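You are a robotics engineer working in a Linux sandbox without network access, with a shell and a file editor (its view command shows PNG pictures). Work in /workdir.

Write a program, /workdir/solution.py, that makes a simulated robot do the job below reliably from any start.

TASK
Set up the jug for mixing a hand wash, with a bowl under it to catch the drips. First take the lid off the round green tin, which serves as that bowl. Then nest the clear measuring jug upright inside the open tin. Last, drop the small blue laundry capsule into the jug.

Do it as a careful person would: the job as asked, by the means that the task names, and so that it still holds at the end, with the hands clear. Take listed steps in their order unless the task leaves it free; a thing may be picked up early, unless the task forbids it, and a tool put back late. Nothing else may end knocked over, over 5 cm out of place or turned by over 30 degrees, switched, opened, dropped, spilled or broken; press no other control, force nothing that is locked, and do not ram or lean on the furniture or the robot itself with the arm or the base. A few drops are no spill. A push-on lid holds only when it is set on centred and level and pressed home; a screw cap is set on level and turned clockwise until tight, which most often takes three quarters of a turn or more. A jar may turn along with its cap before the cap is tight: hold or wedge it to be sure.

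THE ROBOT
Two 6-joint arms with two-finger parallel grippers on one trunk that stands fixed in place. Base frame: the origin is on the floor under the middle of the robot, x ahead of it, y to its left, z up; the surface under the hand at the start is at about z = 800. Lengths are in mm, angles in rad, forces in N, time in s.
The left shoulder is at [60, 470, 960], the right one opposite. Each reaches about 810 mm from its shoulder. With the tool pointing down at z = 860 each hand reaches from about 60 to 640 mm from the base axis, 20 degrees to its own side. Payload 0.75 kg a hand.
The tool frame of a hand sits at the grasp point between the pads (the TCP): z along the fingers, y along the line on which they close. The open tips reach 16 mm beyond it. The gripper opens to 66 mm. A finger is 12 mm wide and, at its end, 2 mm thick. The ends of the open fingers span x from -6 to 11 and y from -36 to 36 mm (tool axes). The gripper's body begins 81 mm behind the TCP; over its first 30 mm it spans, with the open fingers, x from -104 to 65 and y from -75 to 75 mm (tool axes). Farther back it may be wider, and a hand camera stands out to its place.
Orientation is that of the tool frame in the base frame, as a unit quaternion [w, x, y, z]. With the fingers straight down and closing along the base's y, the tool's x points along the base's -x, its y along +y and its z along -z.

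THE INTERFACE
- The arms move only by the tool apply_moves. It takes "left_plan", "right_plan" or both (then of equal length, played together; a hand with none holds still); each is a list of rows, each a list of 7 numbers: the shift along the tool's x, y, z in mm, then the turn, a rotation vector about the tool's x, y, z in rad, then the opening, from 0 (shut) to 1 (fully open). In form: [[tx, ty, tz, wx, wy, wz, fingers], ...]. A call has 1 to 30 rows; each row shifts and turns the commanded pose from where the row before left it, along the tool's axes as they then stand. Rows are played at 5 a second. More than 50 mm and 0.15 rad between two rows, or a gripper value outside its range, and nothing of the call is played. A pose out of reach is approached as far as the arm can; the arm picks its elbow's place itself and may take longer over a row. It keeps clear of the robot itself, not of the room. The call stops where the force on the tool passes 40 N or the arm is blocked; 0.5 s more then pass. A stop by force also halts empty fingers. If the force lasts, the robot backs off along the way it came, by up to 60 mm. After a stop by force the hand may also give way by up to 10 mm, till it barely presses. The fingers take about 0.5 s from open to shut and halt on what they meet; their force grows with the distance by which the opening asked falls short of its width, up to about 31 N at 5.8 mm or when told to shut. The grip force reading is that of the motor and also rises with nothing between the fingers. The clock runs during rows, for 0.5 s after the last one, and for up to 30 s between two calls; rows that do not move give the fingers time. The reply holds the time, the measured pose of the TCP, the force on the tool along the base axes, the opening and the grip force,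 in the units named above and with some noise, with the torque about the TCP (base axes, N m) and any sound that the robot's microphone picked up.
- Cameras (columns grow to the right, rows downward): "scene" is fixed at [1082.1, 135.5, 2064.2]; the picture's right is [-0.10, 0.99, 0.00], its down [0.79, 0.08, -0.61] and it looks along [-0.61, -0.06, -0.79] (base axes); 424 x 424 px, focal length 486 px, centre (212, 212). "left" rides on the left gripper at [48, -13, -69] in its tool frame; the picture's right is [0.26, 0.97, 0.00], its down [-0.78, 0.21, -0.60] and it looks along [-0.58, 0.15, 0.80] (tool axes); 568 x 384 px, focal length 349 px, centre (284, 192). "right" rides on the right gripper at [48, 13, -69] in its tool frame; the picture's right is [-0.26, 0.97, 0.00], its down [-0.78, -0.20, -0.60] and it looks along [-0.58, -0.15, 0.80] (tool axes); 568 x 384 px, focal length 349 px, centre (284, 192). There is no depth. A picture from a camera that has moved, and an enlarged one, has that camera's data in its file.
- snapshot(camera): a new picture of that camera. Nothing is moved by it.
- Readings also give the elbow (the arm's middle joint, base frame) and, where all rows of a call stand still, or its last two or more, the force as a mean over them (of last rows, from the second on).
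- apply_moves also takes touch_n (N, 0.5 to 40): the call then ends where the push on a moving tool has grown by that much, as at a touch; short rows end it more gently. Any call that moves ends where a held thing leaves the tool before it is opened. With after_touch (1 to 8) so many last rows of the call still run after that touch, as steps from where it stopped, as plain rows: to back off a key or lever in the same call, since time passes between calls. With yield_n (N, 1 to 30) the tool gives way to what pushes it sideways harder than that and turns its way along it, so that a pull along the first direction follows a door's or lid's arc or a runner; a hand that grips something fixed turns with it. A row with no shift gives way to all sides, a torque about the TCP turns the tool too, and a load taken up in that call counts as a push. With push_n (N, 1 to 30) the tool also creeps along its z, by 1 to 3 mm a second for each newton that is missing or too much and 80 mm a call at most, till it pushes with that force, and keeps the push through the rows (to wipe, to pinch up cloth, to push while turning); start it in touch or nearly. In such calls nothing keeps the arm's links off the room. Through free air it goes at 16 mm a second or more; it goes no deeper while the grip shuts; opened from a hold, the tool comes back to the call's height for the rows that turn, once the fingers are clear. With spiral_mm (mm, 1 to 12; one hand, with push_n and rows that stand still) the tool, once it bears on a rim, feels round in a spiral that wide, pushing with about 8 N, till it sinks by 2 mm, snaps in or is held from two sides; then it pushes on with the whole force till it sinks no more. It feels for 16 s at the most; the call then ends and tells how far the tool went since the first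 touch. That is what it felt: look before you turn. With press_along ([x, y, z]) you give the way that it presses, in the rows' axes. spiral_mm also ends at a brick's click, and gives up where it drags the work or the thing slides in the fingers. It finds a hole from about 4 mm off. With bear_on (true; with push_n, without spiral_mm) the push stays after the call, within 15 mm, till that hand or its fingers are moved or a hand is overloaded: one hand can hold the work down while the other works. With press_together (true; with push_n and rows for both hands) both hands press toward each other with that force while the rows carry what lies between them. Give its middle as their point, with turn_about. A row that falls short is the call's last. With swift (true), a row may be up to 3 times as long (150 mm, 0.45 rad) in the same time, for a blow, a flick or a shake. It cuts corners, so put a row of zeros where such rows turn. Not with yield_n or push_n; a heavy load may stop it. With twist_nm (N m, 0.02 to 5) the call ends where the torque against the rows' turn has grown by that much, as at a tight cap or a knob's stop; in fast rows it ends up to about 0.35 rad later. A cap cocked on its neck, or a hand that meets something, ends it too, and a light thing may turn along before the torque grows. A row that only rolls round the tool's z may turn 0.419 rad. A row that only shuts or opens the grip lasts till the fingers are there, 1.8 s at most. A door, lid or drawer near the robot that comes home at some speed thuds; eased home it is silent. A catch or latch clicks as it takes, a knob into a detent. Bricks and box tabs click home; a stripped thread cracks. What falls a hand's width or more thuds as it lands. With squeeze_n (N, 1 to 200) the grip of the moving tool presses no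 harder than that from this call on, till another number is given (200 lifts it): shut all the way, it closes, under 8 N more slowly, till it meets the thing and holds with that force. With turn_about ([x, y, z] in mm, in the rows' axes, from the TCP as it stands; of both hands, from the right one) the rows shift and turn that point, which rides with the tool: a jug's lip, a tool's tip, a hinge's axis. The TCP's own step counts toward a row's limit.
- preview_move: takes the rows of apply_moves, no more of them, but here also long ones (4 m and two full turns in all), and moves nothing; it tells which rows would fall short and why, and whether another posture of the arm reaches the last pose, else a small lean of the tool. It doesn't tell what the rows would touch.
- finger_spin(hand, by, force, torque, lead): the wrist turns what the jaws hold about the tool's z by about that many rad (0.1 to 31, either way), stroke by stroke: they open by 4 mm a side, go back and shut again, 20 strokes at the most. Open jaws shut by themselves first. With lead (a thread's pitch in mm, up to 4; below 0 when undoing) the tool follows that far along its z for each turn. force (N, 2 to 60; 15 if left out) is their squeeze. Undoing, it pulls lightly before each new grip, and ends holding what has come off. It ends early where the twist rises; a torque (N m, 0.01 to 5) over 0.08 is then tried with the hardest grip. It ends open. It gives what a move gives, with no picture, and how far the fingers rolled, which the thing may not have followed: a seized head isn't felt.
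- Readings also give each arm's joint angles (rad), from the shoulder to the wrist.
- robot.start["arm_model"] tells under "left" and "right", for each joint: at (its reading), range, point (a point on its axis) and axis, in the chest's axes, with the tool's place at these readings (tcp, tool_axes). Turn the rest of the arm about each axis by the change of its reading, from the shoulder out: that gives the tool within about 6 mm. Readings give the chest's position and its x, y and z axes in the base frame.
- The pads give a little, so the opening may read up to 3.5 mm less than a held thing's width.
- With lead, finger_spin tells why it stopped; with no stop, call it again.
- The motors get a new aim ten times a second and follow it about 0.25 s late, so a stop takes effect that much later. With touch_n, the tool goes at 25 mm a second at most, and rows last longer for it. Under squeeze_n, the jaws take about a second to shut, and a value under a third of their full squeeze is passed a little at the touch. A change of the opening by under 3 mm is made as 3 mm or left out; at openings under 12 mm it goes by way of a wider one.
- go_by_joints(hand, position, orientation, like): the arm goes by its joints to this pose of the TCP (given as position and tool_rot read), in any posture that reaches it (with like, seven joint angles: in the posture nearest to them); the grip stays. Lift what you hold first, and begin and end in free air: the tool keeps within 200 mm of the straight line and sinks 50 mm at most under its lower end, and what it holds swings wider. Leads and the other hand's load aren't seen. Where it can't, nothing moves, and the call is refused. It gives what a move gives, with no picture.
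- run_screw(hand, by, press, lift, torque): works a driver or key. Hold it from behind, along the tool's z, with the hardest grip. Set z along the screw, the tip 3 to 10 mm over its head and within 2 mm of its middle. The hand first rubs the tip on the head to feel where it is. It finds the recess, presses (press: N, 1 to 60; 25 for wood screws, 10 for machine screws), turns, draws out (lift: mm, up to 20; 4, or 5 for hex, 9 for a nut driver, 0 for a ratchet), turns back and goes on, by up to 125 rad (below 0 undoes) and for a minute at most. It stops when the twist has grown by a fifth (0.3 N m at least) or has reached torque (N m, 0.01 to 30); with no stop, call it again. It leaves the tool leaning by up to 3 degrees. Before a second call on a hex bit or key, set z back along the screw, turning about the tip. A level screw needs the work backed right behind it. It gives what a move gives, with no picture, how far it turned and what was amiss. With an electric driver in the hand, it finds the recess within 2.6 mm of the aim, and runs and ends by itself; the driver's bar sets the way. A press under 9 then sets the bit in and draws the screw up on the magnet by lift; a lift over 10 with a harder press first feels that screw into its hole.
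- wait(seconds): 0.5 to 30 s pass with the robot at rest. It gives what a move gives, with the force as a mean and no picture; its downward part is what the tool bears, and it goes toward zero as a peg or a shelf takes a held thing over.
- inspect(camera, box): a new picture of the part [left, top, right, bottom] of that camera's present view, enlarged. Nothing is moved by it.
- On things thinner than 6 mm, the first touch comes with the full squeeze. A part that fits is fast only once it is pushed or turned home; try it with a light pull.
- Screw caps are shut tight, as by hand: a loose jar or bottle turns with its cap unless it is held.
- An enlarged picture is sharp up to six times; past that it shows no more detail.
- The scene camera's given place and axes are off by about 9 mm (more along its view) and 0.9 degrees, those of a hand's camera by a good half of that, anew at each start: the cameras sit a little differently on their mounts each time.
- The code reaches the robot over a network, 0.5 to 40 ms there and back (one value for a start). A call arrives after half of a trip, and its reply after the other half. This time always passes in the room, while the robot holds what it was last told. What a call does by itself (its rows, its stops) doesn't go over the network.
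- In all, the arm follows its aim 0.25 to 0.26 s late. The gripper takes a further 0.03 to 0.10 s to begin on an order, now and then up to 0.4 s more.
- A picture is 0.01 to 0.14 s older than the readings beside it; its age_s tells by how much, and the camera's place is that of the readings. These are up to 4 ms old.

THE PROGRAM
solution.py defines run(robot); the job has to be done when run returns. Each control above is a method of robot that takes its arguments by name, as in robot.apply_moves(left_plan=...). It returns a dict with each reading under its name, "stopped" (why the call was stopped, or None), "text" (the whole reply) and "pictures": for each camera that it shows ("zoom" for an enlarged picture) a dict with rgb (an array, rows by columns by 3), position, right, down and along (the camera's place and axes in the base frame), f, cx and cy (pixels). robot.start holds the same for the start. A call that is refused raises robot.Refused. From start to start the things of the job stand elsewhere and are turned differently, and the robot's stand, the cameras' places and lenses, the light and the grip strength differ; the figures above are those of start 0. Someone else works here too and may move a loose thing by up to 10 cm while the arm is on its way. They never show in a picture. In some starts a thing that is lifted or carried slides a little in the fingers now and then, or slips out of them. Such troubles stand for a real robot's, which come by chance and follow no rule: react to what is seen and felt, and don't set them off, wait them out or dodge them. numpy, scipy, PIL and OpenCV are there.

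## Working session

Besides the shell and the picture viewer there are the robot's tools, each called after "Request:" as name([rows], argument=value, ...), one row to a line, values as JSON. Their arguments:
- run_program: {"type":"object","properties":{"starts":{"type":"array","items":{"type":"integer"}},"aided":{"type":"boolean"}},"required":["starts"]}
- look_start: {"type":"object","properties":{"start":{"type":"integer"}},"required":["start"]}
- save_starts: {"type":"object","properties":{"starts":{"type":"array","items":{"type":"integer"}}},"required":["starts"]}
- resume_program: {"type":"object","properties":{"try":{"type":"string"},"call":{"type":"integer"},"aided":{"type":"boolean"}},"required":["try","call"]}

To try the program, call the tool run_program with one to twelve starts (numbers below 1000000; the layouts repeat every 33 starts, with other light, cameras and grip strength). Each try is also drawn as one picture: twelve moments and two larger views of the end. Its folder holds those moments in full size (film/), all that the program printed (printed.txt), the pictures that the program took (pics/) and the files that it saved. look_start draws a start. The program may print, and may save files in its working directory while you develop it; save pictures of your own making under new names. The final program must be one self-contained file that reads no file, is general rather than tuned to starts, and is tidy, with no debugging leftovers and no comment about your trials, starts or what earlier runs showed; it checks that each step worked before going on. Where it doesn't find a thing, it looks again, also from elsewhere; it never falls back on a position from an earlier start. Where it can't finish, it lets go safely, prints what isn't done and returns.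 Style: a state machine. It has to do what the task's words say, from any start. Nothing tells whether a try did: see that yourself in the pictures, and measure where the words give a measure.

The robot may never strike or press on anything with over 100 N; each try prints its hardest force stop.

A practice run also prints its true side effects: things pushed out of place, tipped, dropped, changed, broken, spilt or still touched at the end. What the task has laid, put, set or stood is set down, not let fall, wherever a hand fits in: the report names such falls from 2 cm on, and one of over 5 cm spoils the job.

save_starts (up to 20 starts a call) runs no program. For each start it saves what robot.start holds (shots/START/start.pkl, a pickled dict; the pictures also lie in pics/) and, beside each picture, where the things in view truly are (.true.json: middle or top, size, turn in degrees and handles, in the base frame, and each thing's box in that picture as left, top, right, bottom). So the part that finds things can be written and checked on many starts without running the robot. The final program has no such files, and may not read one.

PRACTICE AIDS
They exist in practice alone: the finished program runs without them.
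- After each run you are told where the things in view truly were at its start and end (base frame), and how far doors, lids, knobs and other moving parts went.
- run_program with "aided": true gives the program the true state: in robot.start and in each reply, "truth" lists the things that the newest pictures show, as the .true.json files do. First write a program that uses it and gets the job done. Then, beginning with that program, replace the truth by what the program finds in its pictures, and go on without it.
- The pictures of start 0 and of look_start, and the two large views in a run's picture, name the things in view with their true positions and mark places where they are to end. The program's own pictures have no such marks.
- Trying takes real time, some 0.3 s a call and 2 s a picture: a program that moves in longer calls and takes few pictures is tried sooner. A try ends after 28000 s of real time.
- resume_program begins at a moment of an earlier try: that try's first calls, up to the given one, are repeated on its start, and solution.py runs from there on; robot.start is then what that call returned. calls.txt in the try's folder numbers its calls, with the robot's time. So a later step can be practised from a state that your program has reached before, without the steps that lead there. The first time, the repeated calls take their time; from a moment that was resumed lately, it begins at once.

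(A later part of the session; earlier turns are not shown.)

```bash
cd /workdir && grep -n "adrift\|anchor" src/*.py && sed -n 1,211p src/60_bench.py
```

```text
src/10_arm.py:50:        self.adrift = True              # while the command is known only roughly
src/10_arm.py:159:    def anchor(self, command):
src/10_arm.py:165:        self.adrift = False
src/10_arm.py:172:        if stopped or (short and not self.adrift):
src/10_arm.py:173:            self.adrift = True
src/60_bench.py:59:            if other is not hand or other.adrift:
src/60_bench.py:68:        if hand.adrift:
src/60_bench.py:70:            hand.anchor(hand.solve(rest_pose(hand)))


# ---------------------------------------------------------------- looking at the table

WORK_AREA = ((190, 710), (-640, 640))
CELL = 10
SEARCH_RADIUS = 130.0
HAND_ERROR = 50.0                   # by this much two views may differ on where a thing is
FINGER_ROOM = 60.0
LOOKOUT_HEIGHT = TABLE + 220        # least height of a hand that does not know what is under it


def table_points(spacing):
    x, y = grid(*(np.arange(low, high + 1, spacing) for low, high in WORK_AREA))
    return np.c_[x, y, np.full(len(x), TABLE)]


CELLS = table_points(CELL).reshape(-1, np.ptp(WORK_AREA[1]) // CELL + 1, 3)


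def rest_pose(hand, yaw=0.0, lean=0.0):
    axes = tool_axes(yaw, lean)
    return Pose(hand.shoulder + (220, 30 * np.sign(hand.shoulder[1]), 390) + hand.last * axes[:, 2], axes)


def lookout(hand, place, best_slant):
    """The best pose from which a hand's camera looks down on a place, and its cost."""
    spin, slant, distance = grid(ring(16), np.linspace(0, 0.9, 10), (335.0, 375.0, 420.0, 480.0))
    sight = tool_axes(bearing(place - hand.shoulder), slant) @ about(2, spin)
    cameras = Pose(place - distance[:, None] * sight[..., 2], sight @ about(0, -0.1))
    tools = cameras @ hand.mount.inverse()
    q = hand.solve(tools)
    costs = 6 * (slant - best_slant) ** 2 + 0.006 * distance + 0.1 * abs(q - hand.angles).sum(-1)
    costs[~hand.reaches(q) | (tools.position[:, 2] < LOOKOUT_HEIGHT)] = np.inf
    return tools[np.argmin(costs)], costs.min()


def outline(place, radius, height):
    return np.vstack([flat(place) + beads(16, radius, TABLE + z, 0)[:, :3] for z in (0, height)])


class Bench:
    """The things on the table as last seen, and the empty hands' moves over them."""

    def __init__(self, link):
        self.link = link
        self.hands = [Hand(link, side) for side in SIDES]
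        self.things = {}
        self.views = []             # since the survey began
        self.scene = None
        self.front = np.inf         # the table is known to come this near to the robot

    def cylinders(self, but=None):
        return np.vstack([np.empty((0, 4))] + [t.cylinders for name, t in self.things.items() if name != but])

    def go(self, hand, pose, layer=ALL_THINGS):
        """Bring a hand to a pose, over the things; the other hand makes way first."""
        for other in self.hands:
            if other is not hand or other.adrift:
                self.park(other)
        self.fly(hand, pose, layer)

    def fly(self, hand, pose, layer=ALL_THINGS):
        cylinders = np.vstack([self.cylinders(), layer])
        hand.follow(route(hand, hand.tool, pose, cylinders, hand_spheres(hand.gap))[0])

    def park(self, hand):
        if hand.adrift:
            hand.follow(ascent(hand, hand.tool, LOOKOUT_HEIGHT + 40, 20.0))
            hand.anchor(hand.solve(rest_pose(hand)))
        elif norm(hand.tool.position - rest_pose(hand).position) > 40:
            self.fly(hand, rest_pose(hand))

    def forget_views(self):
        self.views, self.scene = [], None

    def look_at(self, place, slant=0.0, height=0.0):
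        options = [(hand, *lookout(hand, on_table(place, height), slant)) for hand in self.hands]
        hand, pose, cost = min(options, key=lambda option: option[2])
        if not np.isfinite(cost):
            raise Setback("no hand can look there")
        self.go(hand, pose)
        self.views.append(hand.look())
        return hand, self.views[-1]

    def places(self, kinds):
        """Where to look for a thing: where it was, where the scene camera suggests, everywhere."""
        last = self.things.get(kinds[0].name)
        if last:
            yield last.position
        if self.scene is None:
            for hand in self.hands:
                self.park(hand)
            self.scene = View(self.link.picture("scene"))
        points = table_points(6)
        score = np.max([scores(self.scene, kind.round_shape or kind.shape, points + kind.foot * UP, np.eye(3), 1)
                        for kind in kinds], 0)
        yield from points[peaks(points, score * (score > 0.3), 2, 90.0)]
        near = last.position if last else points.mean(0)
        sweep = lattice((330.0, 510.0), np.linspace(-475, 475, 6), TABLE)
        yield from sweep[np.argsort(norm(sweep - near))]

    def sight(self, kinds, place, radius, more_slant=0.0):
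        hand, view = self.look_at(place, kinds[0].slant + more_slant)
        found = [(sighting, kind) for kind in kinds if (sighting := locate(view, kind, place, radius))]
        if not found:
            return None, None
        sighting, kind = max(found, key=lambda option: option[0].merit)
        if kind.is_level:
            hand.level_by(view, sighting)
        return sighting, kind

    def find_standing(self, kinds, place):
        """A thing that stands near a place; one that is partly hidden is viewed again."""
        sighting, kind = self.sight(kinds, place, SEARCH_RADIUS)
        for radius, more_slant in ((50.0, 0.0), (20.0, 0.35)):
            if sighting and sighting.seen < 0.7:
                sighting, kind = self.sight(kinds, sighting.pose.position, radius, more_slant)
        return sighting and Thing(kind, Pose(on_table(sighting.pose.position, kind.foot), sighting.pose.axes))

    def find_tipped(self, kind):
        """A thing that lies or leans near where it was last seen."""
        last, sightings = self.things[kind.name].position, []
        for place in (last, *(last + 1.25 * SEARCH_RADIUS * heading(ring(6)))):
            place = np.r_[np.clip(place[:2], *np.transpose(WORK_AREA)), TABLE]
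            views = [self.look_at(place, slant, 0.7 * kind.height)[1] for slant in (0.0, 0.5)]
            sightings += filter(None, [locate_tipped(views, kind, place, SEARCH_RADIUS)])
            if best_of(sightings, 0.68, 0.7):
                break
        best = best_of(sightings, 0.0, 0.0)
        return best and Thing(kind, best.pose)

    def find(self, *kinds):
        """Find a thing that may look like any of these kinds, or has been upset since it was last seen."""
        name = kinds[0].name
        thing = next(filter(None, (self.find_standing(kinds, place) for place in self.places(kinds))), None)
        if thing is None and name in TIPPED and name in self.things:
            thing = self.find_tipped(TIPPED[name])
        if thing is None:
            raise Setback(f"the {name} is nowhere to be seen")
        self.things[name] = thing
        return thing

    def find_nested(self):
        """The jug, if the newest view shows it standing in the tin."""
        view, tin = self.views[-1], self.things["tin"]
        outer = "jug" in self.things and track(view, tin, HAND_ERROR)
        inner = outer and locate_nested(view, self.things["jug"], outer.pose)
        if inner:
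            relative = outer.pose.inverse() @ inner.pose
            self.things["jug"] = Thing(replace(JUG, shape=partial(nested_shape, relative)), tin.pose @ relative)
            return self.things["jug"]
        return None

    def floor_plan(self):
        """Which cells of the table are bare and which are not, each as its steepest view shows it."""
        bare, steepest = np.zeros(CELLS.shape[:2], bool), np.zeros(CELLS.shape[:2])
        for view in self.views:
            view = copy(view)
            view.valid = view.valid.copy()
            for thing in self.things.values():
                view.hide(outline(thing.position, thing.kind.radius + 12, thing.kind.foot + thing.kind.height), 2)
            pixels = view.project(CELLS)
            steepness = unit(view.pose.position - CELLS)[..., 2]
            shown = view.sees(pixels) & (steepness > 0.68) & (CELLS[..., 0] > self.front)
            if shown.sum() < 100:
                continue
            colour = cv2.remap(cv2.GaussianBlur(view.rgb, (0, 0), 3).astype(np.float32),
                               pixels.astype(np.float32), None, cv2.INTER_LINEAR)
            light = np.log(colour.mean(-1) + 30)
            excess = light - np.percentile(light[shown], 35)
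            smooth = light - cv2.erode(np.where(shown, light, np.inf), disc(2)) < 0.3
            sheen = smooth & (excess > 0.42) & (excess < 0.65)      # it tells nothing either way
            odd = shown & (((excess > 0.42) & ~sheen) | (colour.mean(-1) > WHITE + 20)
                           | (np.ptp(colour, axis=-1) > 0.3 * (colour.max(-1) + 20)))
            odd = cv2.dilate(odd.astype(np.uint8), np.ones((3, 3))) > 0
            better = ((shown & ~sheen) | odd) & (steepness > steepest)
            bare[better], steepest[better] = ~odd[better], steepness[better]
        return bare, (steepest > 0) & ~bare

    def spots(self, thing):
        """Spots with room for a thing, the best first: each with its cost and whether it was seen bare."""
        bare, cluttered = self.floor_plan()
        radius = max(thing.kind.radius, FINGER_ROOM)
        cover = disc(round(radius / CELL) - 1)
        unknown = cv2.filter2D((~bare).astype(np.float32), -1, cover / cover.sum())
        room = CELL * cv2.distanceTransform((~cluttered).astype(np.uint8), cv2.DIST_L2, 5).clip(0, 50) - radius
        usable = (room > 0) & (CELLS[..., 0] > self.front + thing.kind.foot_radius - CELL)
        costs = 0.15 * norm(flat(CELLS - thing.position)) + 15 * unknown + 35 * np.maximum(1 - room / 30, 0) ** 2
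        for other in self.things.values():
            if other is not thing:
                room = cylinder_gap(CELLS[..., None, :], thing.kind.foot_radius, other.cylinders)
                outside = norm(flat(CELLS - other.position)) > other.kind.radius + thing.kind.foot_radius
                usable &= outside & (room > 25)
                costs -= np.minimum(room, 45) if other.kind is TIN else 0.7 * np.minimum(room, 100)
        return [(tuple(CELLS[usable][i]), costs[usable][i] / 30, unknown[usable][i] < 0.04)
                for i in peaks(CELLS[usable], 1000 - costs[usable], 80, 35.0)]

    def plan_aside(self, thing, planner):
        """The best of a planner's plans to put a thing on a bare spot."""
        planner, looked = cache(planner), []
        for _ in range(8):
            plan, least, is_bare = None, np.inf, True
            for spot, cost, bare in self.spots(thing):
                if cost < least and (option := planner(spot)) and cost + option.cost < least:
                    plan, least, is_bare = option, cost + option.cost, bare
            if is_bare or any(norm(plan.goal.position - place) < 30 for place in looked):
                return plan
            looked.append(plan.goal.position)
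            self.look_at(plan.goal.position)
        return None
```

```bash
cd /workdir && cat src/45_paths.py src/50_plans.py; ls runs | tail -12
```

```text
# ---------------------------------------------------------------- clear paths

# Spheres (x, y, z, radius) that cover the hand, in tool axes; a finger's y counts from its pad.
BODY_SPHERES = np.array(
    [(x, y, -91, 16) for x in (-5, 13) for y in (-62, -37, -12, 12, 37, 62)]
    + [(52, 13, -85, 15), (52, -13, -85, 15), (-88, 0, -121, 28), (-60, 0, -132, 24),
       (0, 0, -125, 36), (0, 0, -165, 34), (0, 0, -200, 36)], float)
FINGER_SPHERES = np.array(
    [(2.5, 1, 10, 5), (2.5, 4, -4, 8), (-4, 9, -20, 10), (9, 9, -20, 10), (-10, 14, -38, 13),
     (13, 14, -38, 13), (-14, 16, -57, 15), (17, 16, -57, 15)], float)
PATH_CLEARANCE = 30.0

# Upright cylinders (x, y, top, radius) that are so wide that they stand for level layers.
TABLE_TOP = (0.0, 0.0, TABLE + 5, 3000.0)
ROBOT_STAND = (-9840.0, 0.0, TABLE + 40, 10000.0)
SMALL_THINGS = (0.0, 0.0, TABLE + 45, 3000.0)       # a layer in which anything may lie
ALL_THINGS = (0.0, 0.0, TABLE + 150, 3000.0)


def hand_spheres(gap):
    finger = FINGER_SPHERES + (0, gap / 2, 0, 0)
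    return np.vstack([BODY_SPHERES, finger, finger * (1, -1, 1, 1)])


def cylinder_gap(centres, radii, cylinders):
    """Least distance from spheres to upright cylinders (x, y, top, radius)."""
    x, y, z = np.moveaxis(centres, -1, 0).astype(np.float32, order="C")
    least = np.full(x.shape, np.inf, np.float32)
    for cx, cy, top, radius in np.asarray(cylinders, np.float32):
        beside, above = np.sqrt((x - cx) ** 2 + (y - cy) ** 2) - radius, z - top
        outside = np.sqrt(np.maximum(beside, 0) ** 2 + np.maximum(above, 0) ** 2)
        least = np.minimum(least, outside + np.minimum(np.maximum(beside, above), 0))
    return (least - radii).min(-1)


def clearance(hand, q, riding, cylinders):
    """For rows of angles, the room between cylinders and an arm with spheres riding on its tool."""
    elbow, wrist = hand.elbow(q)[:, None], hand.wrist(q)[:, None]
    s = np.linspace(0, 1, 8, endpoint=False)[:, None]
    centres = [hand.pose(q)[:, None].apply(riding[:, :3]),
               elbow + s * (wrist - elbow), elbow + s[:5] * (hand.shoulder - elbow)]
    return cylinder_gap(np.hstack(centres), np.r_[riding[:, 3], np.full(8, 32.0), np.full(5, 45.0)], cylinders)


def ascent(hand, pose, height, step):
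    """Angles from a pose straight up to a height, drawing in only where the reach demands it."""
    start, rise = hand.solve(pose), height - pose.position[2]
    if rise < 1:
        return start[None]
    shifts = eased(rise / step) * rise * UP
    lines = hand.wrist(start) + shifts - hand.shoulder
    most = np.sqrt(np.maximum(max(hand.reach, hand.stretch(start)) ** 2 - lines[:, 2] ** 2, 150.0 ** 2))
    shifts -= unit(flat(lines)) * np.maximum(norm(flat(lines)) - most, 0)[:, None]
    path = hand.solve(Pose(pose.position + shifts, np.tile(pose.axes, (len(shifts), 1, 1))))
    return hand.within_limits(np.vstack([start, path]))


def route(hand, start, end, cylinders, riding, step=35.0):
    """Angles that lead from pose to pose over the things in the way, and the least room on it."""
    options = []
    for height in min(start.position[2], end.position[2]) + np.arange(0, 281, 35):
        up, down = ascent(hand, start, height, 0.7 * step), ascent(hand, end, height, 0.7 * step)[::-1]
        across = hand.arc(up[-1], down[0], step)
        path = np.vstack([up, across, down[1:]])
        room = clearance(hand, path, riding, cylinders)
        between = room[len(up) - 1:len(up) + len(across)].min()
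        if between >= PATH_CLEARANCE:
            return path[1:], room.min()
        options.append((between + room.min(), path[1:], room.min()))
    return max(options, key=lambda option: option[0])[1:]


# ---------------------------------------------------------------- planning

PAD_X = 2.5                 # the pads' middle lies this far along the tool's x
CARRY_HEIGHT = 95.0         # of a carried thing's foot above the table
HAND_CLEARANCE = 12.0
DROP_GAP = 50.0
HOVER = 34.0                # from this height over a thing, the fingertips are steered by the camera


@dataclass(frozen=True)
class Grip:
    """The ways to hold a kind of thing."""
    grasps: Pose            # of the tool, in the thing's axes
    costs: np.ndarray
    depth: float            # how far the fingertips reach down past the thing's top
    open_gap: float
    held_gaps: tuple        # the opening reads between these while it is held
    squeeze: float
    tolerance: tuple        # of the aim: along the pads, across them and in height


def pinch(contact, axes, depth):
    """Tool poses that have a point between the pads, at this depth along the tool's z."""
    return Pose(contact - axes @ (PAD_X, 0, depth), axes)


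def knob_grip():
    yaw, lean = grid(ring(24), np.linspace(-0.6, 0.45, 8))
    return Grip(pinch(KNOB_HEIGHT * UP, tool_axes(yaw, lean), 6.0), 4 * (lean + 0.1) ** 2,
                22.0, 56.0, (14.0, 24.0), 200.0, (3.0, 4.0, 3.0))


def rim_grip():
    """A pinch of the jug's wall, away from its handle and its spout.

    The more the flat fingers lean, the less deep they fit along the curved wall.
    """
    away = np.linspace(0.6, 2.35, 11)
    azimuth, side, lean = grid(np.r_[away, -away], (1.0, -1.0), np.linspace(-0.68, 0.16, 15))
    taper, yaw = (JUG_RIM - JUG_FOOT) / JUG_HEIGHT, azimuth - side * np.pi / 2
    depth = np.interp(lean, (-0.68, -0.56, -0.4), (27.0, 35.0, 44.0))[:, None]
    ahead = np.interp(lean, (-0.68, -0.4, 0.16), (14.0, 10.0, -5.0))[:, None]
    tips = heading(azimuth) * (JUG_RIM - depth * taper) + (JUG_HEIGHT - depth) * UP - ahead * heading(yaw)
    costs = (np.where(lean > -0.2, 10, 3) * (lean + 0.2) ** 2 + 25 * np.minimum(lean + 0.45, 0) ** 2
             + 0.6 * (abs(azimuth) - 1.6) ** 2)
    return Grip(pinch(tips, tool_axes(yaw, lean, -side * taper), TIP_LENGTH), costs,
                44.0, 44.0, (0.8, 14.0), 200.0, (6.0, 3.0, 4.0))


def capsule_grip(kind):
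    yaw, lean = grid(ring(32) - np.pi / 32, np.linspace(-0.9, 0.3, 9))
    costs = 2.5 * (lean + 0.1) ** 2 + 0.25 * wrap(4 * yaw) ** 2 + 0.2 * np.sin(yaw) ** 2
    grasps = pinch((0.4 * kind.height + 3) * UP, tool_axes(yaw, lean), 9.5)
    return Grip(grasps, costs, 24.0, 60.0, (10.0, 52.0), 8.0, (4.0, 5.0, 3.0))


GRIPS = {**dict.fromkeys((LID, SEATED_LID, TIPPED_LID), knob_grip()),
         **dict.fromkeys((JUG, TIPPED_JUG), rim_grip()),
         **{kind: capsule_grip(kind) for kind in CAPSULES}}


@dataclass(frozen=True)
class Plan:
    """Which hand takes a thing how, and the pose in which the thing is to be let go."""
    hand: Hand
    thing: Thing
    grasp: Pose
    goal: Pose
    cost: float

    @property
    def grip(self):
        return GRIPS[self.thing.kind]


def cheapest(plans):
    return min(filter(None, plans), key=lambda plan: plan.cost, default=None)


def mishaps_near(hand, tools):
    """For each of these poses, how often a step has failed in one like it."""
    return sum(((tools.axes * tool.axes).sum((-1, -2)) > 1 + 2 * np.cos(0.6))
               & (norm(flat(tools.position - tool.position)) < 40) for tool in hand.mishaps)


def effort(hand, tools, rise, gap, cylinders, slack):
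    """What it costs a hand to take these poses and rise from them; infinite where it can't."""
    low, high = hand.solve(tools), hand.solve(tools.shifted(rise * UP))
    able = hand.reaches(low, slack) & hand.reaches(high, slack)
    q = low[able]
    room = np.minimum(clearance(hand, q, hand_spheres(gap), cylinders),
                      clearance(hand, q, BODY_SPHERES, [TABLE_TOP, ROBOT_STAND]))
    strain = np.maximum(hand.stretch(high[able]) - hand.reach + 50, 0) / 50
    twist = np.maximum(abs(q[:, 5]) - 2.5, 0) + np.maximum(abs(q[:, 3]) - 0.8, 0)
    costs = np.full(len(able), np.inf)
    costs[able] = np.where(room < HAND_CLEARANCE * (1 - 0.7 * slack), np.inf,
                           strain ** 2 + twist + 3 * np.maximum(1 - room / 45, 0) ** 2)
    return costs + 2 * mishaps_near(hand, tools)


def picking_costs(hand, thing, cylinders, rise, slack):
    grip = GRIPS[thing.kind]
    tools = thing.pose @ grip.grasps
    costs = grip.costs + effort(hand, tools, rise, grip.open_gap, cylinders, slack)
    if thing.kind.tilts:
        hovering = tools.shifted((grip.depth + HOVER) * thing.up)
        flatness = np.maximum(np.pi - tools.tilt - 0.95, 0)
        costs += 12 * flatness + effort(hand, hovering, 0.0, grip.open_gap, cylinders, slack)
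    return costs


def ranked(costs, count):
    return np.argsort(costs)[:min(np.isfinite(costs).sum(), count)]


def carried(pose):
    return Pose(on_table(pose.position, CARRY_HEIGHT), about(2, pose.yaw))


def loaded_spheres(kind, grasp):
    """The spheres of a hand that holds a thing."""
    load = np.c_[grasp.inverse().apply(kind.spheres[:, :3]), kind.spheres[:, 3]]
    return np.vstack([hand_spheres(np.mean(GRIPS[kind].held_gaps)), load])


def can_carry(plan, cylinders):
    """Whether the hand can take the thing straight to its goal."""
    path = plan.hand.line(carried(plan.thing.pose) @ plan.grasp, carried(plan.goal) @ plan.grasp)
    riding = loaded_spheres(plan.thing.kind, plan.grasp)
    return (abs(np.diff(path, axis=0)).max(initial=0) < 0.3 and plan.hand.reaches(path, 0.6).all()
            and clearance(plan.hand, path, riding, cylinders).min() > HAND_CLEARANCE)


def crowding(kind, cylinders, goals):
    """What it costs to stand a thing in these poses, near others."""
    room = cylinder_gap(goals[:, None].apply(kind.spheres[:, :3]), kind.spheres[:, 3], cylinders)
    return np.where(room < 22, np.inf, np.maximum(1 - room / 60, 0))


def plan_move(hand, thing, spot, cylinders, slack, goal_costs=None):
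    """The best way for a hand to stand a thing upright on a spot."""
    grip, spot = GRIPS[thing.kind], np.array(spot)
    goal_costs = goal_costs or partial(crowding, thing.kind, cylinders)
    if norm(spot - hand.shoulder) > hand.reach + hand.last:
        return None
    rise = max(TABLE + CARRY_HEIGHT - thing.position[2], grip.depth + HOVER)
    picking = picking_costs(hand, thing, cylinders, rise, slack)
    index, extra = grid(ranked(picking, 600), wrap(ring(20)) if thing.kind.tilts else np.linspace(-1.2, 1.2, 9))
    if len(index) == 0:
        return None
    swept = bearing(spot - hand.shoulder) - bearing(thing.position - hand.shoulder) + extra
    goals = Pose(np.tile(spot, (len(index), 1)), about(2, thing.pose.yaw + swept))
    grasps = grip.grasps[index]
    costs = (picking[index] + 0.3 * swept ** 2 + goal_costs(goals)
             + effort(hand, goals @ grasps, CARRY_HEIGHT, grip.open_gap, cylinders, slack))
    costs[abs(hand.solve(goals @ grasps) - hand.solve(thing.pose @ grasps)).max(-1) > np.pi] = np.inf
    plans = (Plan(hand, thing, grasps[i], goals[i], costs[i]) for i in ranked(costs, 20))
    return next((plan for plan in plans if thing.kind.tilts or can_carry(plan, cylinders)), None)


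def above_mouth(tool):
    """The pose from which the tool goes into the jug's mouth."""
    return (tool @ Pose(-30 * UP)).shifted(30 * UP)


def viewpoint(hand, view, tool, jug, riding):
    """The pose near one in the jug's mouth from which the camera sees most of the jug past its load."""
    view = copy(view)
    x, y, z, pitch = grid((-10, 20, 50, 80), (-70, -45, 0, 45, 70), (-65, -90, -120), (-0.25, 0.0, 0.25))
    poses = tool @ Pose(np.c_[x, y, z], about(1, pitch))
    rims = jug.pose.apply(np.vstack([jug_rim(ring(28)), TIN.spheres[:, :3]]))
    q = hand.solve(poses)
    costs = (0.002 * norm(poses.position - tool.position) + 0.2 * abs(pitch) + 0.2 * mishaps_near(hand, poses)
             + ~hand.reaches(q) + 2 * (clearance(hand, q, riding, jug.cylinders) < 32))
    for i in range(len(costs)):
        view.pose = poses[i] @ hand.mount
        costs[i] -= view.sees(view.project(rims)).mean()
    return poses[np.argmin(costs)]


def drop_pose(hand, jug, slack):
    """The best pose of the tool in the jug's mouth, and its cost."""
    yaw, lean, depth = grid(ring(24), np.linspace(-0.9, 0.0, 10), (12.0, 0.0, -10.0))
    tools = jug.pose @ pinch((JUG_HEIGHT - depth)[:, None] * UP, tool_axes(yaw, lean), 9.5)
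    costs = (2 * (lean + 0.35) ** 2 + 0.06 * (12 - depth) + 0.05 * hand.solve(tools)[:, 5] ** 2
             + effort(hand, tools, 30.0, DROP_GAP, jug.cylinders, slack))
    return tools[np.argmin(costs)], costs.min()


def plan_drop(hand, capsule, jug, cylinders, slack):
    """The best way for a hand to bring the capsule into the jug's mouth."""
    grip = GRIPS[capsule.kind]
    tool, cost = drop_pose(hand, jug, slack)
    costs = cost + picking_costs(hand, capsule, cylinders, grip.depth + HOVER, slack)
    for i in ranked(costs, 10):
        start, end = (capsule.pose @ grip.grasps[i]).shifted(20 * UP), above_mouth(tool)
        if route(hand, start, end, cylinders, hand_spheres(grip.open_gap))[1] > HAND_CLEARANCE * (1 - 0.7 * slack):
            return Plan(hand, capsule, grip.grasps[i], tool @ grip.grasps[i].inverse(), costs[i])
    return None
040_start406
041_start404
042_start166
042_start173
042_start174
042_start197
042_start204
042_start216
042_start306
042_start310
042_start360
042_start404
```

```bash
cd /workdir && cat src/30_vision.py src/35_shapes.py src/37_things.py
```

```text
# ---------------------------------------------------------------- pictures

@dataclass(frozen=True)
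class Edge:
    """A kind of outline: its colour channel, its profile and a contrast that counts as strong."""
    channel: str
    profile: str        # "fall" or "rise" from the inside outward, "ridge", or "any" of these
    contrast: float
    clear: bool = False     # of clear plastic, which does not show against white


GREEN_INSIDE = Edge("green", "fall", 0.10)
GREEN_OUTSIDE = Edge("green", "rise", 0.10)
BLUE_INSIDE = Edge("blue", "fall", 0.15)
DARK_INSIDE = Edge("light", "rise", 0.15)
THIN_LINE = Edge("light", "ridge", 0.05)
METAL_RIM = Edge("light", "any", 0.15)
CLEAR_RIM = Edge("light", "ridge", 0.05, clear=True)
FAINT_RIM = Edge("light", "any", 0.08, clear=True)
HAZE_INSIDE = Edge("light", "fall", 0.06, clear=True)
WHITE = 145         # the least grey level of white things
ORIENTATIONS = 16
BATCH = 1500        # positions that are scored at a time


class View:
    """A picture with its camera's pose; valid marks the pixels that no arm hides."""

    def __init__(self, picture, pose=None):
        self.rgb = picture["rgb"]
        self.pose = pose or given_pose(picture)
        self.f = picture["f"]
        self.centre = np.array([picture["cx"], picture["cy"]]) - 0.5
        self.size = np.array(self.rgb.shape[1::-1])
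        self.valid = np.ones(self.rgb.shape[:2], np.uint8)
        r, g, b = cv2.split(cv2.GaussianBlur(self.rgb.astype(np.float32), (0, 0), 0.7))
        blue = np.min([g - r, 2.5 * (g - r) - 0.8 * (b - r), 0.7 * (b - r) + b - g], 0).clip(0) / (g + 20)
        self.channels = {"light": np.log((r + g + b) / 3 + 30),
                         "green": np.maximum(g - np.maximum(r, b), 0) / (g + 20),
                         "blue": cv2.morphologyEx(blue, cv2.MORPH_CLOSE, disc(7))}
        self.white = cv2.morphologyEx((r + g + b) / 3, cv2.MORPH_OPEN, disc(7)) > WHITE

    def project(self, points):
        local = (points - self.pose.position) @ self.pose.axes
        return self.centre + self.f * local[..., :2] / np.maximum(local[..., 2:], 3.0)

    def scale(self, point):
        """Pixels per millimetre at a point."""
        return self.f / max((point - self.pose.position) @ self.pose.axes[:, 2], 30.0)

    def sees(self, pixels, clear=False):
        inside = ((pixels > 2) & (pixels < self.size - 3)).all(-1)
        u, v = np.moveaxis(np.where(inside[..., None], pixels + 0.5, 0).astype(np.int32), -1, 0)
        return inside & (self.valid[v, u] > 0) & ~(clear & self.white[v, u])

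    def hide(self, points, margin):
        """Mark the convex outline of these points as hidden."""
        hull = cv2.convexHull(np.clip(self.project(points), -2e4, 2e4).astype(np.int32))
        cv2.fillConvexPoly(self.valid, hull, 0)
        cv2.polylines(self.valid, [hull], True, 0, 2 * margin + 1)

    def sample(self, channel, pixels):
        rows = pixels.reshape(len(pixels), -1, 2).astype(np.float32)
        return cv2.remap(self.channels[channel], rows, None, cv2.INTER_LINEAR,
                         borderMode=cv2.BORDER_REPLICATE).reshape(pixels.shape[:-1])

    @lru_cache(maxsize=10)
    def edge_maps(self, edge, width, tolerance):
        """For each outward direction, how sharp (0 to 255) such an edge is within tolerance of each pixel."""
        u, v = np.meshgrid(*[np.arange(-width - 7, width + 8, dtype=np.float32)] * 2)
        maps = np.empty((ORIENTATIONS, *self.valid.shape), np.uint8)
        for i in range(ORIENTATIONS // 2):
            c, s, _ = heading(2 * np.pi * i / ORIENTATIONS)
            bands = []
            for shift in (-width, 0, width):
                kernel = np.exp(-(u * c + v * s - shift) ** 2 / 0.8 - (v * c - u * s) ** 2 / 12)
                bands.append(cv2.filter2D(self.channels[edge.channel], -1, kernel / kernel.sum()))
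            for j, ordered in ((i, bands), (i + ORIENTATIONS // 2, bands[::-1])):
                maps[j] = cv2.dilate(255 * sharpness(edge_strength(edge, *ordered)), disc(tolerance))
        return maps


def disc(radius):
    return cv2.getStructuringElement(cv2.MORPH_ELLIPSE, (2 * radius + 1,) * 2)


def given_pose(picture):
    axes = np.stack([picture[name] for name in ("right", "down", "along")], -1)
    return Pose(np.array(picture["position"], float), Rotation.from_matrix(axes).as_matrix())


def edge_strength(edge, inner, middle, outer):
    fall = inner - outer
    ridge = middle - (inner + outer) / 2
    if edge.profile == "ridge":
        strength = ridge - 0.3 * abs(fall)
    elif edge.profile == "any":
        strength = np.maximum(abs(fall), 2 * ridge + 0.5 * abs(fall))
    else:
        strength = fall if edge.profile == "fall" else -fall
    return np.maximum(strength, 0) / edge.contrast


def sharpness(strength):
    return strength ** 2 / (strength ** 2 + 0.5)


# ---------------------------------------------------------------- fitting shapes

@dataclass
class Curve:
    """Points of an outline in a thing's own axes; seen from the eye it runs anticlockwise."""
    edge: Edge
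    points: np.ndarray
    tangents: np.ndarray
    weight: object = 1.0        # of each point; 0 where the thing hides it


@dataclass
class Sighting:
    """A fitted pose, the clear part of the outline in view, and the part of it in view."""
    pose: Pose
    support: float
    seen: float
    covariance: np.ndarray

    @property
    def merit(self):
        return self.support * min(self.seen + 0.3, 1)


def trace(view, curve, position, axes):
    """A curve's points in the base frame, their pixels and the outward normals there."""
    points = curve.points @ axes.T + position[..., None, :]
    pixels = view.project(points)
    along = unit(view.project(points + curve.tangents @ axes.T) - pixels)
    return points, pixels, along[..., ::-1] * (-1, 1)


def edge_width(view, curve, points):
    """Half the width, in pixels, over which this curve's profile is read."""
    if curve.edge.profile != "ridge":
        return 2
    return int(np.clip(round(1.5 * view.scale(points.reshape(-1, 3).mean(0))), 2, 6))


def scores(view, shape, positions, axes, tolerance):
    """How well a shape's outline meets the picture's edges at each of these positions."""
    if len(positions) > BATCH:
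        return np.concatenate([scores(view, shape, positions[i:i + BATCH], axes, tolerance)
                               for i in range(0, len(positions), BATCH)])
    total, weights, whole = 0.0, 0.0, 0.0
    for curve in shape((view.pose.position - positions) @ axes):
        points, pixels, normals = trace(view, curve, positions, axes)
        seen = view.sees(pixels, curve.edge.clear)
        u, v = np.moveaxis(np.where(seen[..., None], pixels + 0.5, 0).astype(np.int32), -1, 0)
        bins = np.round(bearing(normals) * ORIENTATIONS / (2 * np.pi)).astype(np.int32) % ORIENTATIONS
        maps = view.edge_maps(curve.edge, edge_width(view, curve, points), tolerance)
        total = total + (maps[bins, v, u] * seen * curve.weight).sum(-1)
        weights = weights + (seen * curve.weight).sum(-1)
        whole = whole + (np.ones(seen.shape) * curve.weight).sum(-1)
    return total / 255 / (weights + 0.25 * (whole - weights))


def search(view, shape, guess, radius, heights=(0.0,), count=3):
    """The most promising distinct positions of a shape within a radius of a guessed pose."""
    scale = view.scale(guess.position + 60 * UP)
    step = max(radius / 36, 2.5 / scale)
    ticks = np.arange(-radius, radius + step, step)
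    shifts = lattice(ticks, ticks, heights)
    positions = guess.position + shifts[norm(flat(shifts)) <= radius + step]
    score = scores(view, shape, positions, guess.axes, int(np.clip(0.55 * step * scale + 0.3, 1, 6)))
    return [Pose(positions[i], guess.axes) for i in peaks(positions, score, count, 14.0)]


def peaks(positions, score, count, spacing):
    """The indices of the best scores above zero whose positions lie apart."""
    found = []
    while len(found) < count and score.max(initial=0) > 0:
        found.append(np.argmax(score))
        score = np.where(norm(flat(positions - positions[found[-1]])) < spacing, 0, score)
    return found


def nearest_edges(view, curve, pose, spread):
    """For a curve's points: offset to the best edge along the normal, its sharpness, and Jacobian."""
    points, pixels, normals = trace(view, curve, pose.position, pose.axes)
    width = edge_width(view, curve, points)
    reach = np.ceil(2.5 * spread)
    offsets = np.arange(-reach - width, reach + width + 0.25, 0.5)
    across = pixels[:, None] + offsets[:, None] * normals[:, None]
    along = (normals[:, ::-1] * (1, -1))[:, None]
    profile = np.mean([view.sample(curve.edge.channel, across + k * along)
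                       for k in (-3, -1.5, 0, 1.5, 3)], 0)
    k = 2 * width
    strength = edge_strength(curve.edge, profile[:, :-2 * k], profile[:, k:-k], profile[:, 2 * k:])
    offsets = offsets[k + 1:-k - 1]
    before, here, after = strength[:, :-2], strength[:, 1:-1], strength[:, 2:]
    merit = (here >= before) * (here >= after) * sharpness(here) * here ** 0.3
    best = np.argmax(merit * np.exp(-0.5 * (offsets / (1.3 * spread)) ** 2), 1)
    found = sharpness(here[np.arange(len(best)), best]) * (merit.max(1) > 0)
    gradient = np.stack([((view.project(points + 0.1 * e) - pixels) * normals).sum(-1) / 0.1
                         for e in np.eye(3)], -1)
    jacobian = np.hstack([gradient, np.cross(points - pose.position, gradient)])
    weight = curve.weight * np.ones(len(points))
    return offsets[best], found, jacobian, weight * view.sees(pixels, curve.edge.clear), weight


def fit(view, shape, pose, sigma, prior=None, spreads=(10, 8, 6, 6, 4, 4, 2.5, 2.5, 1.5, 1.5)):
    """Pull a shape onto the picture's edges; sigma is the leeway about the prior (shift, turn)."""
    prior = prior or pose
    stiffness = np.diag(1 / np.square(sigma))
    for spread in spreads:
        curves = shape(pose.inverse().apply(view.pose.position))
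        offset, found, jacobian, seen, weight = map(
            np.concatenate, zip(*(nearest_edges(view, c, pose, spread) for c in curves)))
        noise = np.hypot(0.8, 0.25 * norm(jacobian[:, :3]))
        pull = np.r_[prior.position - pose.position, turn_vector(prior.axes @ pose.axes.T)]
        step = np.zeros(6)
        for _ in range(4):
            misfit = (offset - jacobian @ step) / np.maximum(0.5 * spread, noise)
            trust = seen * found / (1 + misfit ** 2) / noise ** 2
            normal = (jacobian.T * trust) @ jacobian + stiffness
            step = np.linalg.solve(normal, (jacobian.T * trust) @ offset + stiffness @ pull)
        pose = Pose(pose.position + step[:3], turn(step[3:]) @ pose.axes)
    close = np.exp(-((offset - jacobian @ step) / (2 * noise)) ** 4)
    return Sighting(pose, float((seen * found * close).sum() / max(seen.sum(), 1.0)),
                    float(seen.sum() / weight.sum()), np.linalg.inv(normal))


# ---------------------------------------------------------------- the things' shapes
# A shape gives the curves that an eye at a place in the thing's own axes sees. The origin
# is the middle of the thing's foot; the jug's x points to its handle.

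TABLE = 800.0
TIN_RADIUS, TIN_HEIGHT, TIN_FLOOR = 73.3, 60.0, 4.0
LID_RADIUS, LID_EDGE, LID_SEAT = 75.6, 12.5, 46.0
KNOB_RADIUS, KNOB_HEIGHT = 10.1, 29.7
JUG_RIM, JUG_FOOT, JUG_HEIGHT = 58.8, 49.0, 144.0
JUG_WALL = ((46.4, -1.0), (56.3, JUG_HEIGHT))       # rim and foot stand out from it
SPOUT_LENGTH, SPOUT_ANGLE = 11.6, 0.31
HANDLE_BAR, HANDLE_HALF, HANDLE_HEIGHT = 96.0, np.array([5.4, 10.4, 0.0]), 134.0
CAPSULE_HALF, CAPSULE_ROUNDING = np.array([21.4, 18.8, 10.2]), 8.5


def on_table(place, height=0.0):
    """The point at a height above the table, straight over or under a place."""
    return flat(place) + (TABLE + height) * UP


def ring(count):
    return (np.arange(count) + 0.5) * 2 * np.pi / count


def circle(edge, radius, z, angles, weight=1.0):
    radial = heading(angles)
    points = radial * np.asarray(radius)[..., None] + UP * np.asarray(z)[..., None]
    return Curve(edge, points, np.cross(UP, radial), weight)


def facing_limit(eye, low, high):
    """Cosine of the angle from the eye's bearing up to which a cone's wall faces it."""
    radius = low[0] + (high[0] - low[0]) * (eye[..., 2] - low[1]) / (high[1] - low[1])
    return (radius / np.maximum(norm(eye[..., :2]), 1e-6))[..., None]


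def facing(eye, low, high, angles):
    return np.cos(angles - bearing(eye)[..., None]) > facing_limit(eye, low, high)


def cone_sides(edge, eye, low, high, count, weight=1.0):
    """The two straight sides of a cone between rings given as (radius, z)."""
    limit = facing_limit(eye, low, high)
    sign = np.repeat([1.0, -1.0], count)
    s = np.tile(np.linspace(0.1, 0.85, count), 2)[:, None]
    radial = heading(bearing(eye)[..., None] + sign * np.arccos(np.clip(limit, -1, 1)))
    foot, top = radial * low[0] + UP * low[1], radial * high[0] + UP * high[1]
    return Curve(edge, foot + s * (top - foot), sign[:, None] * unit(top - foot), weight * (limit < 0.75))


def cone_ends(edge, eye, low, high, count, weight=1.0):
    """The round parts of a cone's outline: its foot in front, its top behind."""
    front = facing(eye, low, high, ring(count))
    return circle(edge, np.where(front, low[0], high[0]), np.where(front, low[1], high[1]),
                  ring(count), weight)


def knob_outline(eye):
    return cone_ends(GREEN_OUTSIDE, eye, (KNOB_RADIUS, KNOB_HEIGHT - 1), (KNOB_RADIUS, KNOB_HEIGHT + 1), 16, 0.7)


def lid_shape(eye):
    return [cone_ends(GREEN_INSIDE, eye, (LID_RADIUS, 0), (LID_RADIUS, LID_EDGE), 56), knob_outline(eye)]


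def seated_lid_shape(eye):
    """The lid with the tin under it."""
    low, high = (TIN_RADIUS, -LID_SEAT), (LID_RADIUS, LID_EDGE)
    return [cone_ends(GREEN_INSIDE, eye, low, high, 56), cone_sides(GREEN_INSIDE, eye, low, high, 3),
            knob_outline(eye)]


def through_mouth(eye, points):
    """Whether points inside the tin are seen through its mouth."""
    rays = eye[..., None, :] - points
    return norm(flat(points + rays * (TIN_HEIGHT - points[..., 2:]) / rays[..., 2:])) < TIN_RADIUS - 3


def open_tin_shape(eye):
    angles = ring(56)
    wall = facing(eye, (TIN_RADIUS + 30, 0), (TIN_RADIUS + 30, 1), angles)
    floor = circle(THIN_LINE, TIN_RADIUS - 1.2, TIN_FLOOR, angles)
    return [circle(METAL_RIM, TIN_RADIUS, TIN_HEIGHT, angles, 1.0 * ~wall),
            circle(GREEN_OUTSIDE, TIN_RADIUS, TIN_HEIGHT - 1.6, angles, 1.0 * wall),
            circle(GREEN_INSIDE, TIN_RADIUS, 0.0, angles, 1.0 * wall),
            replace(floor, weight=0.5 * through_mouth(eye, floor.points))]


def veiled_tin_shape(eye):
    """The tin as it looks through the jug."""
    return [replace(c, edge=replace(c.edge, contrast=0.55 * c.edge.contrast)) for c in open_tin_shape(eye)]


def jug_rim(angles):
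    spout = SPOUT_LENGTH * np.exp(-(wrap(angles - np.pi) / SPOUT_ANGLE) ** 2)
    return heading(angles) * (JUG_RIM + spout)[:, None] + UP * JUG_HEIGHT


def jug_foot_shape(eye, count=56):
    return [circle(HAZE_INSIDE, JUG_FOOT, 2.0, ring(count))]


def jug_body(eye):
    return jug_foot_shape(eye, 28) + [cone_sides(HAZE_INSIDE, eye, *JUG_WALL, 5, 0.5)]


def jug_top_shape(eye):
    """The jug's rim and the top of its handle."""
    rim = jug_rim(ring(64))
    side = np.repeat([1.0, -1.0], 4)
    handle = np.c_[np.tile([64, 71, 78, 85], 2), side * HANDLE_HALF[1], np.full(8, HANDLE_HEIGHT)]
    return [Curve(CLEAR_RIM, rim, unit(jug_rim(ring(64) + 0.01) - rim)),
            Curve(HAZE_INSIDE, handle, side[:, None] * (-1.0, 0, 0))]


def round_jug_shape(eye):
    """The jug without what tells its yaw."""
    return [circle(CLEAR_RIM, JUG_RIM, JUG_HEIGHT, ring(56))] + jug_body(eye)


def jug_shape(eye):
    return jug_top_shape(eye) + jug_body(eye)


def foreshortened(curve, eye):
    """A curve whose points count by the length that they seem to have."""
    rays = unit(eye[..., None, :] - curve.points)
    return replace(curve, weight=curve.weight * norm(np.cross(curve.tangents, rays)))


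def tipped_body_shape(eye, rim=circle(FAINT_RIM, JUG_RIM, JUG_HEIGHT, ring(32))):
    """The jug from any side, without what tells its yaw."""
    inside = facing_limit(eye, *JUG_WALL) > 0.8
    foot = circle(HAZE_INSIDE, *JUG_WALL[0], ring(28), 1.3 * (inside | facing(eye, *JUG_WALL, ring(28))))
    return [foreshortened(curve, eye) for curve in (rim, foot, cone_sides(HAZE_INSIDE, eye, *JUG_WALL, 10, 1.5))]


def tipped_jug_shape(eye):
    """The jug from any side, with its spout and its handle."""
    sign = np.repeat([1.0, -1.0], 8)
    outward = heading(bearing(eye)[..., None] + sign * np.pi / 2)
    bar = np.tile(np.linspace((HANDLE_BAR - 1.2, 0, 48), (HANDLE_BAR + 1.2, 0, 116), 8), (2, 1))
    handle = Curve(HAZE_INSIDE, bar + HANDLE_HALF * unit(HANDLE_HALF * outward), sign[:, None] * UP)
    rim, bridge = jug_top_shape(eye)
    return (tipped_body_shape(eye, replace(rim, edge=FAINT_RIM, weight=0.5))
            + [foreshortened(handle, eye), replace(bridge, weight=1.0 * (unit(eye - bar[-1])[..., 2:] > 0.8))])


def round_box_shape(half, eye):
    radius = 1.1 * half[:2].mean()
    return [cone_ends(BLUE_INSIDE, eye, (radius, 6.0), (radius, 2 * half[2] - 6), 20)]


def box_shape(half, eye):
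    """The outline of a box with rounded edges."""
    slide = np.tile([-0.8, -0.4, 0, 0.4, 0.8, 1, 1, 1], 4)[:, None]
    face = np.repeat(np.arange(4), 8) * np.pi / 2
    outward = heading(face + np.tile([0, 0, 0, 0, 0, 1, 2, 3], 4) * np.pi / 8)
    core = half - CAPSULE_ROUNDING
    waist = (heading(face) + slide * heading(face + np.pi / 2)) * core + UP * half[2]
    tangents = np.cross(UP, outward)
    normals = unit(np.cross(tangents, eye[..., None, :] - waist - CAPSULE_ROUNDING * outward))
    points = waist + CAPSULE_ROUNDING * normals + UP * core * np.sign(normals)
    return [Curve(BLUE_INSIDE, points, tangents)]


def reframed(shape, frame, eye):
    """A shape in other axes, whose pose is given in its own."""
    return [replace(curve, points=(curve.points - frame.position) @ frame.axes,
                    tangents=curve.tangents @ frame.axes) for curve in shape(frame.apply(eye))]


def nested_shape(jug_in_tin, eye):
    """The jug with the tin around it."""
    return jug_top_shape(eye) + reframed(open_tin_shape, jug_in_tin, eye)


def fingers_shape(gap, camera):
    """The outline of the fingers, in tool axes that are shifted to the hand's camera."""
    back = np.linspace(3, 42, 14)[:, None]
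    outer, inner = np.array([0.196, 0.469, -1.0]), np.array([-0.372, 0.105, -1.0])
    tip = np.array([0, gap / 2 + 0.17, TIP_LENGTH])
    lines = [((7.77, 0.88, 0) + back[:12] * outer, -outer), ((-2.25, 0, 0) + back * inner, inner),
             (np.linspace((-0.75, 0, 0), (6.25, 0, 0), 5), np.array([-1.0, 0, 0]))]
    curves = [Curve(DARK_INSIDE, (tip + points) * (1, sign, 1) - camera, sign * tangent * (1, sign, 1))
              for sign in (1, -1) for points, tangent in lines]
    return lambda eye: curves


# ---------------------------------------------------------------- things

def beads(count, radius, z, size):
    """A level ring of spheres."""
    return np.c_[radius * heading(ring(count)) + z * UP, np.full(count, size)]


@dataclass(frozen=True, eq=False)
class Kind:
    """What a thing looks like, and spheres along its edges that stand for its bulk."""
    name: str
    spheres: np.ndarray
    shape: object
    round_shape: object = None      # the same from all sides, for things whose yaw matters
    yaws: object = ()
    held_shape: object = None       # what shows of it in the fingers
    foot: float = 0.0               # height of its foot above the table
    tilts: tuple = ()               # in which it may rest, if it does not stand level
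    slant: float = 0.0              # of the line of sight that shows it best

    @property
    def radius(self):
        return (norm(self.spheres[:, :2]) + self.spheres[:, 3]).max()

    @property
    def foot_radius(self):
        low = self.spheres[self.spheres[:, 2] <= self.spheres[:, 3]]
        return (norm(low[:, :2]) + low[:, 3]).max(initial=CAPSULE_HALF[0])

    @property
    def is_level(self):
        """Whether it stands level for sure, and is large enough to show a camera's tilt."""
        return not self.tilts and self not in CAPSULES

    @property
    def height(self):
        return (self.spheres[:, 2] + self.spheres[:, 3]).max()


def capsule_kind(half):
    """The capsule with these half sizes, the last of them upright."""
    corners = lattice((-1, 1), (-1, 1), 1) * (half - 9) + half * UP
    return Kind("capsule", np.c_[corners, np.full(4, 10.0)], partial(box_shape, half),
                partial(round_box_shape, half), ring(24)[:12])


LID = Kind("lid", np.vstack([beads(20, LID_RADIUS - 8, 8, 8), beads(6, 35, 8, 8), (0, 0, 23, 11)]),
           lid_shape, held_shape=lid_shape)
SEATED_LID = replace(LID, shape=seated_lid_shape, foot=LID_SEAT)
TIN = Kind("tin", beads(28, TIN_RADIUS - 3, TIN_HEIGHT - 3, 4), open_tin_shape, slant=0.5)
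VEILED_TIN = replace(TIN, shape=veiled_tin_shape)
JUG = Kind("jug", np.vstack([np.c_[jug_rim(ring(30)), np.full(30, 2.0)], beads(14, JUG_FOOT - 3, 3, 3),
                             [(74, 0, 130, 10), (91, 0, 128, 10), (92, 0, 86, 10), (92, 0, 44, 10)]]),
           jug_shape, round_jug_shape, ring(180), jug_foot_shape)
TIPPED_LID = replace(LID, tilts=(0.0, 0.25, 0.5, 0.75))
TIPPED_JUG = replace(JUG, shape=tipped_jug_shape, round_shape=tipped_body_shape, yaws=ring(36),
                     tilts=tuple(np.arange(8) / 4))
TIPPED = {kind.name: kind for kind in (TIPPED_LID, TIPPED_JUG)}
CAPSULES = tuple(capsule_kind(CAPSULE_HALF[order]) for order in ([0, 1, 2], [0, 2, 1], [1, 2, 0]))


@dataclass(frozen=True)
class Thing:
    kind: Kind
    pose: Pose

    @property
    def position(self):
        return self.pose.position

    @property
    def up(self):
        """The direction in which its top points."""
        return self.pose.axes[:, 2] if self.kind.tilts else UP

    @property
    def cylinders(self):
        """Upright cylinders (x, y, top, radius) that stand for the thing as an obstacle."""
        radii = self.kind.spheres[:, 3:]
        return np.c_[self.pose.apply(self.kind.spheres[:, :3]) + radii * UP, radii]


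def leeway(kind, tilt, spin=1e-4):
    """How freely a fit may shift, tilt and spin a thing."""
    tilt, spin = (0.02, 0.3) if kind in CAPSULES else (2 * tilt, 2 * tilt) if kind.tilts else (tilt, spin)
    return [30.0, 30.0, 10.0, tilt, tilt, spin]


def best_of(sightings, least_support, least_seen):
    good = [s for s in sightings if s.support > least_support and s.seen > least_seen]
    return max(good, key=lambda sighting: sighting.merit, default=None)


def best_guess(view, shape, poses, shifts, tolerance):
    """Of these poses with each of these shifts, the one that meets the picture best."""
    score = np.array([scores(view, shape, pose.position + shifts, pose.axes, tolerance) for pose in poses])
    i, j = np.unravel_index(np.argmax(score), score.shape)
    return poses[i].shifted(shifts[j])


def best_yaw(view, shape, pose, yaws, ticks=0.0, tolerance=1):
    """A pose, turned by one of these yaws and shifted by these ticks so that it meets the picture best."""
    turned = [pose @ Pose(np.zeros(3), about(2, yaw)) for yaw in yaws]
    return best_guess(view, shape, turned, lattice(ticks, ticks, 0.0), tolerance)


def fit_any_yaw(view, kind, pose):
    sighting = fit(view, kind.round_shape or kind.shape, pose, leeway(kind, 0.08))
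    if kind.round_shape is None:
        return sighting
    ticks = np.linspace(-12, 12, 11) if kind in CAPSULES else 0.0
    pose = best_yaw(view, kind.shape, sighting.pose, kind.yaws, ticks, 3 if kind.tilts else 1)
    return fit(view, kind.shape, pose, leeway(kind, 0.08, 0.3))


def locate(view, kind, place, radius):
    """A clear sighting of a thing that stands within a radius of a place."""
    guess = Pose(on_table(place, kind.foot))
    sightings = []
    for pose in search(view, kind.round_shape or kind.shape, guess, radius, (-9, -1, 7, 15, 23)):
        sighting = fit_any_yaw(view, kind, pose)
        shift = sighting.pose.position - guess.position
        stands = kind in CAPSULES or (-18 < shift[2] < 28 and sighting.pose.tilt < 0.16)
        if stands and norm(flat(shift)) < 1.3 * radius:
            sightings.append(sighting)
    return best_of(sightings, 0.63, 0.25)


def tipped_guesses(view, kind, place, radius):
    """The most promising poses of a thing that lies, leans or is propped up near a place."""
    ticks = np.arange(-radius, radius + 1, 10.0)
    shifts = lattice(ticks, ticks, (0.0, 28.0, 56.0))
    shifts = shifts[norm(flat(shifts)) <= radius]
    poses, merits = [], []
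    for tilt in kind.tilts:
        for azimuth in ring(1 + int(28 * np.sin(tilt))):
            axes = about(2, azimuth) @ about(0, tilt)
            lowest = (kind.spheres[:, :3] @ axes[2] - kind.spheres[:, 3]).min()
            positions = on_table(place - axes[:, 2] * kind.height / 2, -lowest) + shifts
            score = scores(view, kind.round_shape or kind.shape, positions, axes, 5)
            poses.append(Pose(positions[np.argmax(score)], axes))
            merits.append(score.max())
    return [poses[i] for i in np.argsort(merits)[-12:]]


def locate_tipped(views, kind, place, radius):
    """A sighting of a thing that does not stand level, on which several views agree."""
    sightings = []
    for view in views:
        for guess in tipped_guesses(view, kind, place, radius):
            pose = fit_any_yaw(view, kind, guess).pose
            fits = [fit(other, kind.shape, pose, [2.0] * 3 + [0.015] * 3) for other in views]
            sightings.append(replace(best_of(fits, -1, -1), support=min(f.support for f in fits),
                                     seen=min(f.seen for f in fits)))
    return best_of(sightings, 0.52, 0.65)


def locate_nested(view, jug, tin):
    """A clear sighting of the jug standing upright in a tin that has this pose."""
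    ticks = np.arange(-22.0, 23.0, 2.0)
    shifts = lattice(ticks, ticks, (0.0, 3.0, 6.0))
    poses = [tin @ Pose(TIN_FLOOR * UP, about(2, jug.pose.yaw + yaw)) for yaw in np.linspace(-0.6, 0.6, 11)]
    guess = best_guess(view, jug_top_shape, poses, shifts[norm(shifts) < 23], 1)
    guess = best_yaw(view, jug_top_shape, guess, np.linspace(-0.8, 0.8, 47), (-1.0, 0.0, 1.0))
    return best_of([fit(view, jug_top_shape, guess, [10.0, 10.0, 2.0, 0.02, 0.02, 0.3])], 0.56, 0.3)


def track(view, thing, radius):
    """A clear sighting of a thing within a radius of where it is expected."""
    kind = thing.kind
    heights = np.linspace(-0.5, 0.5, 5) * min(radius, 30)
    guesses = [thing.pose] + search(view, kind.shape, thing.pose, radius, heights, count=2)
    sightings = [fit(view, kind.shape, pose, leeway(kind, 0.04), thing.pose) for pose in guesses]
    return best_of([s for s in sightings if norm(s.pose.position - thing.position) < radius], 0.43, 0.12)


def track_level(view, kind, place, radius):
    """A clear sighting of a round thing of which too little shows to tell its height and tilt."""
    level = Pose(on_table(place, kind.foot))
    guesses = [level] + search(view, kind.shape, level, radius, (-4, 2, 8), count=2)
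    sightings = [fit(view, kind.shape, pose, [30.0, 30.0, 2.0, 0.01, 0.01, 1e-4], level) for pose in guesses]
    return best_of([s for s in sightings if norm(s.pose.position - level.position) < radius], 0.5, 0.15)


def track_held(view, kind, tool, grasp):
    """A clear sighting of a held thing, which may have slid and swivelled between the pads."""
    view, shape, unmoved = copy(view), partial(reframed, kind.held_shape, grasp), Pose(np.zeros(3))
    view.pose = tool.inverse() @ view.pose
    slides = lattice(np.arange(-6, 7, 2), np.arange(-6, 7, 3), np.arange(-4, 39, 3))
    swivels = [Pose(np.zeros(3), about(1, angle)) for angle in np.linspace(-0.5, 0.5, 17)]
    sightings = []
    for guess in (unmoved, best_guess(view, shape, swivels, slides, 4)):
        slip = fit(view, shape, guess, [1.0, 0.5, 4.0, 0.025, 0.04, 0.05], unmoved)
        if (abs(slip.pose.position - 17 * UP) < (10, 5, 27)).all():
            sightings.append(replace(slip, pose=tool @ slip.pose @ grasp.inverse()))
    return best_of(sightings, 0.58, 0.15)


def blue_in(view, jug):
    """Whether something of the capsule's colour and size lies on the jug's floor, in any pose."""
    offsets = lattice(np.arange(-70, 71, 2), np.arange(-70, 71, 2), 15)
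    pixels = view.project(jug.pose.apply(offsets))
    blue = view.sees(pixels) & (view.sample("blue", pixels) > BLUE_INSIDE.contrast)
    inside = (blue & (norm(flat(offsets)) < JUG_FOOT)).sum()
    return 4 * inside > 450 and inside > 0.7 * blue.sum()
```

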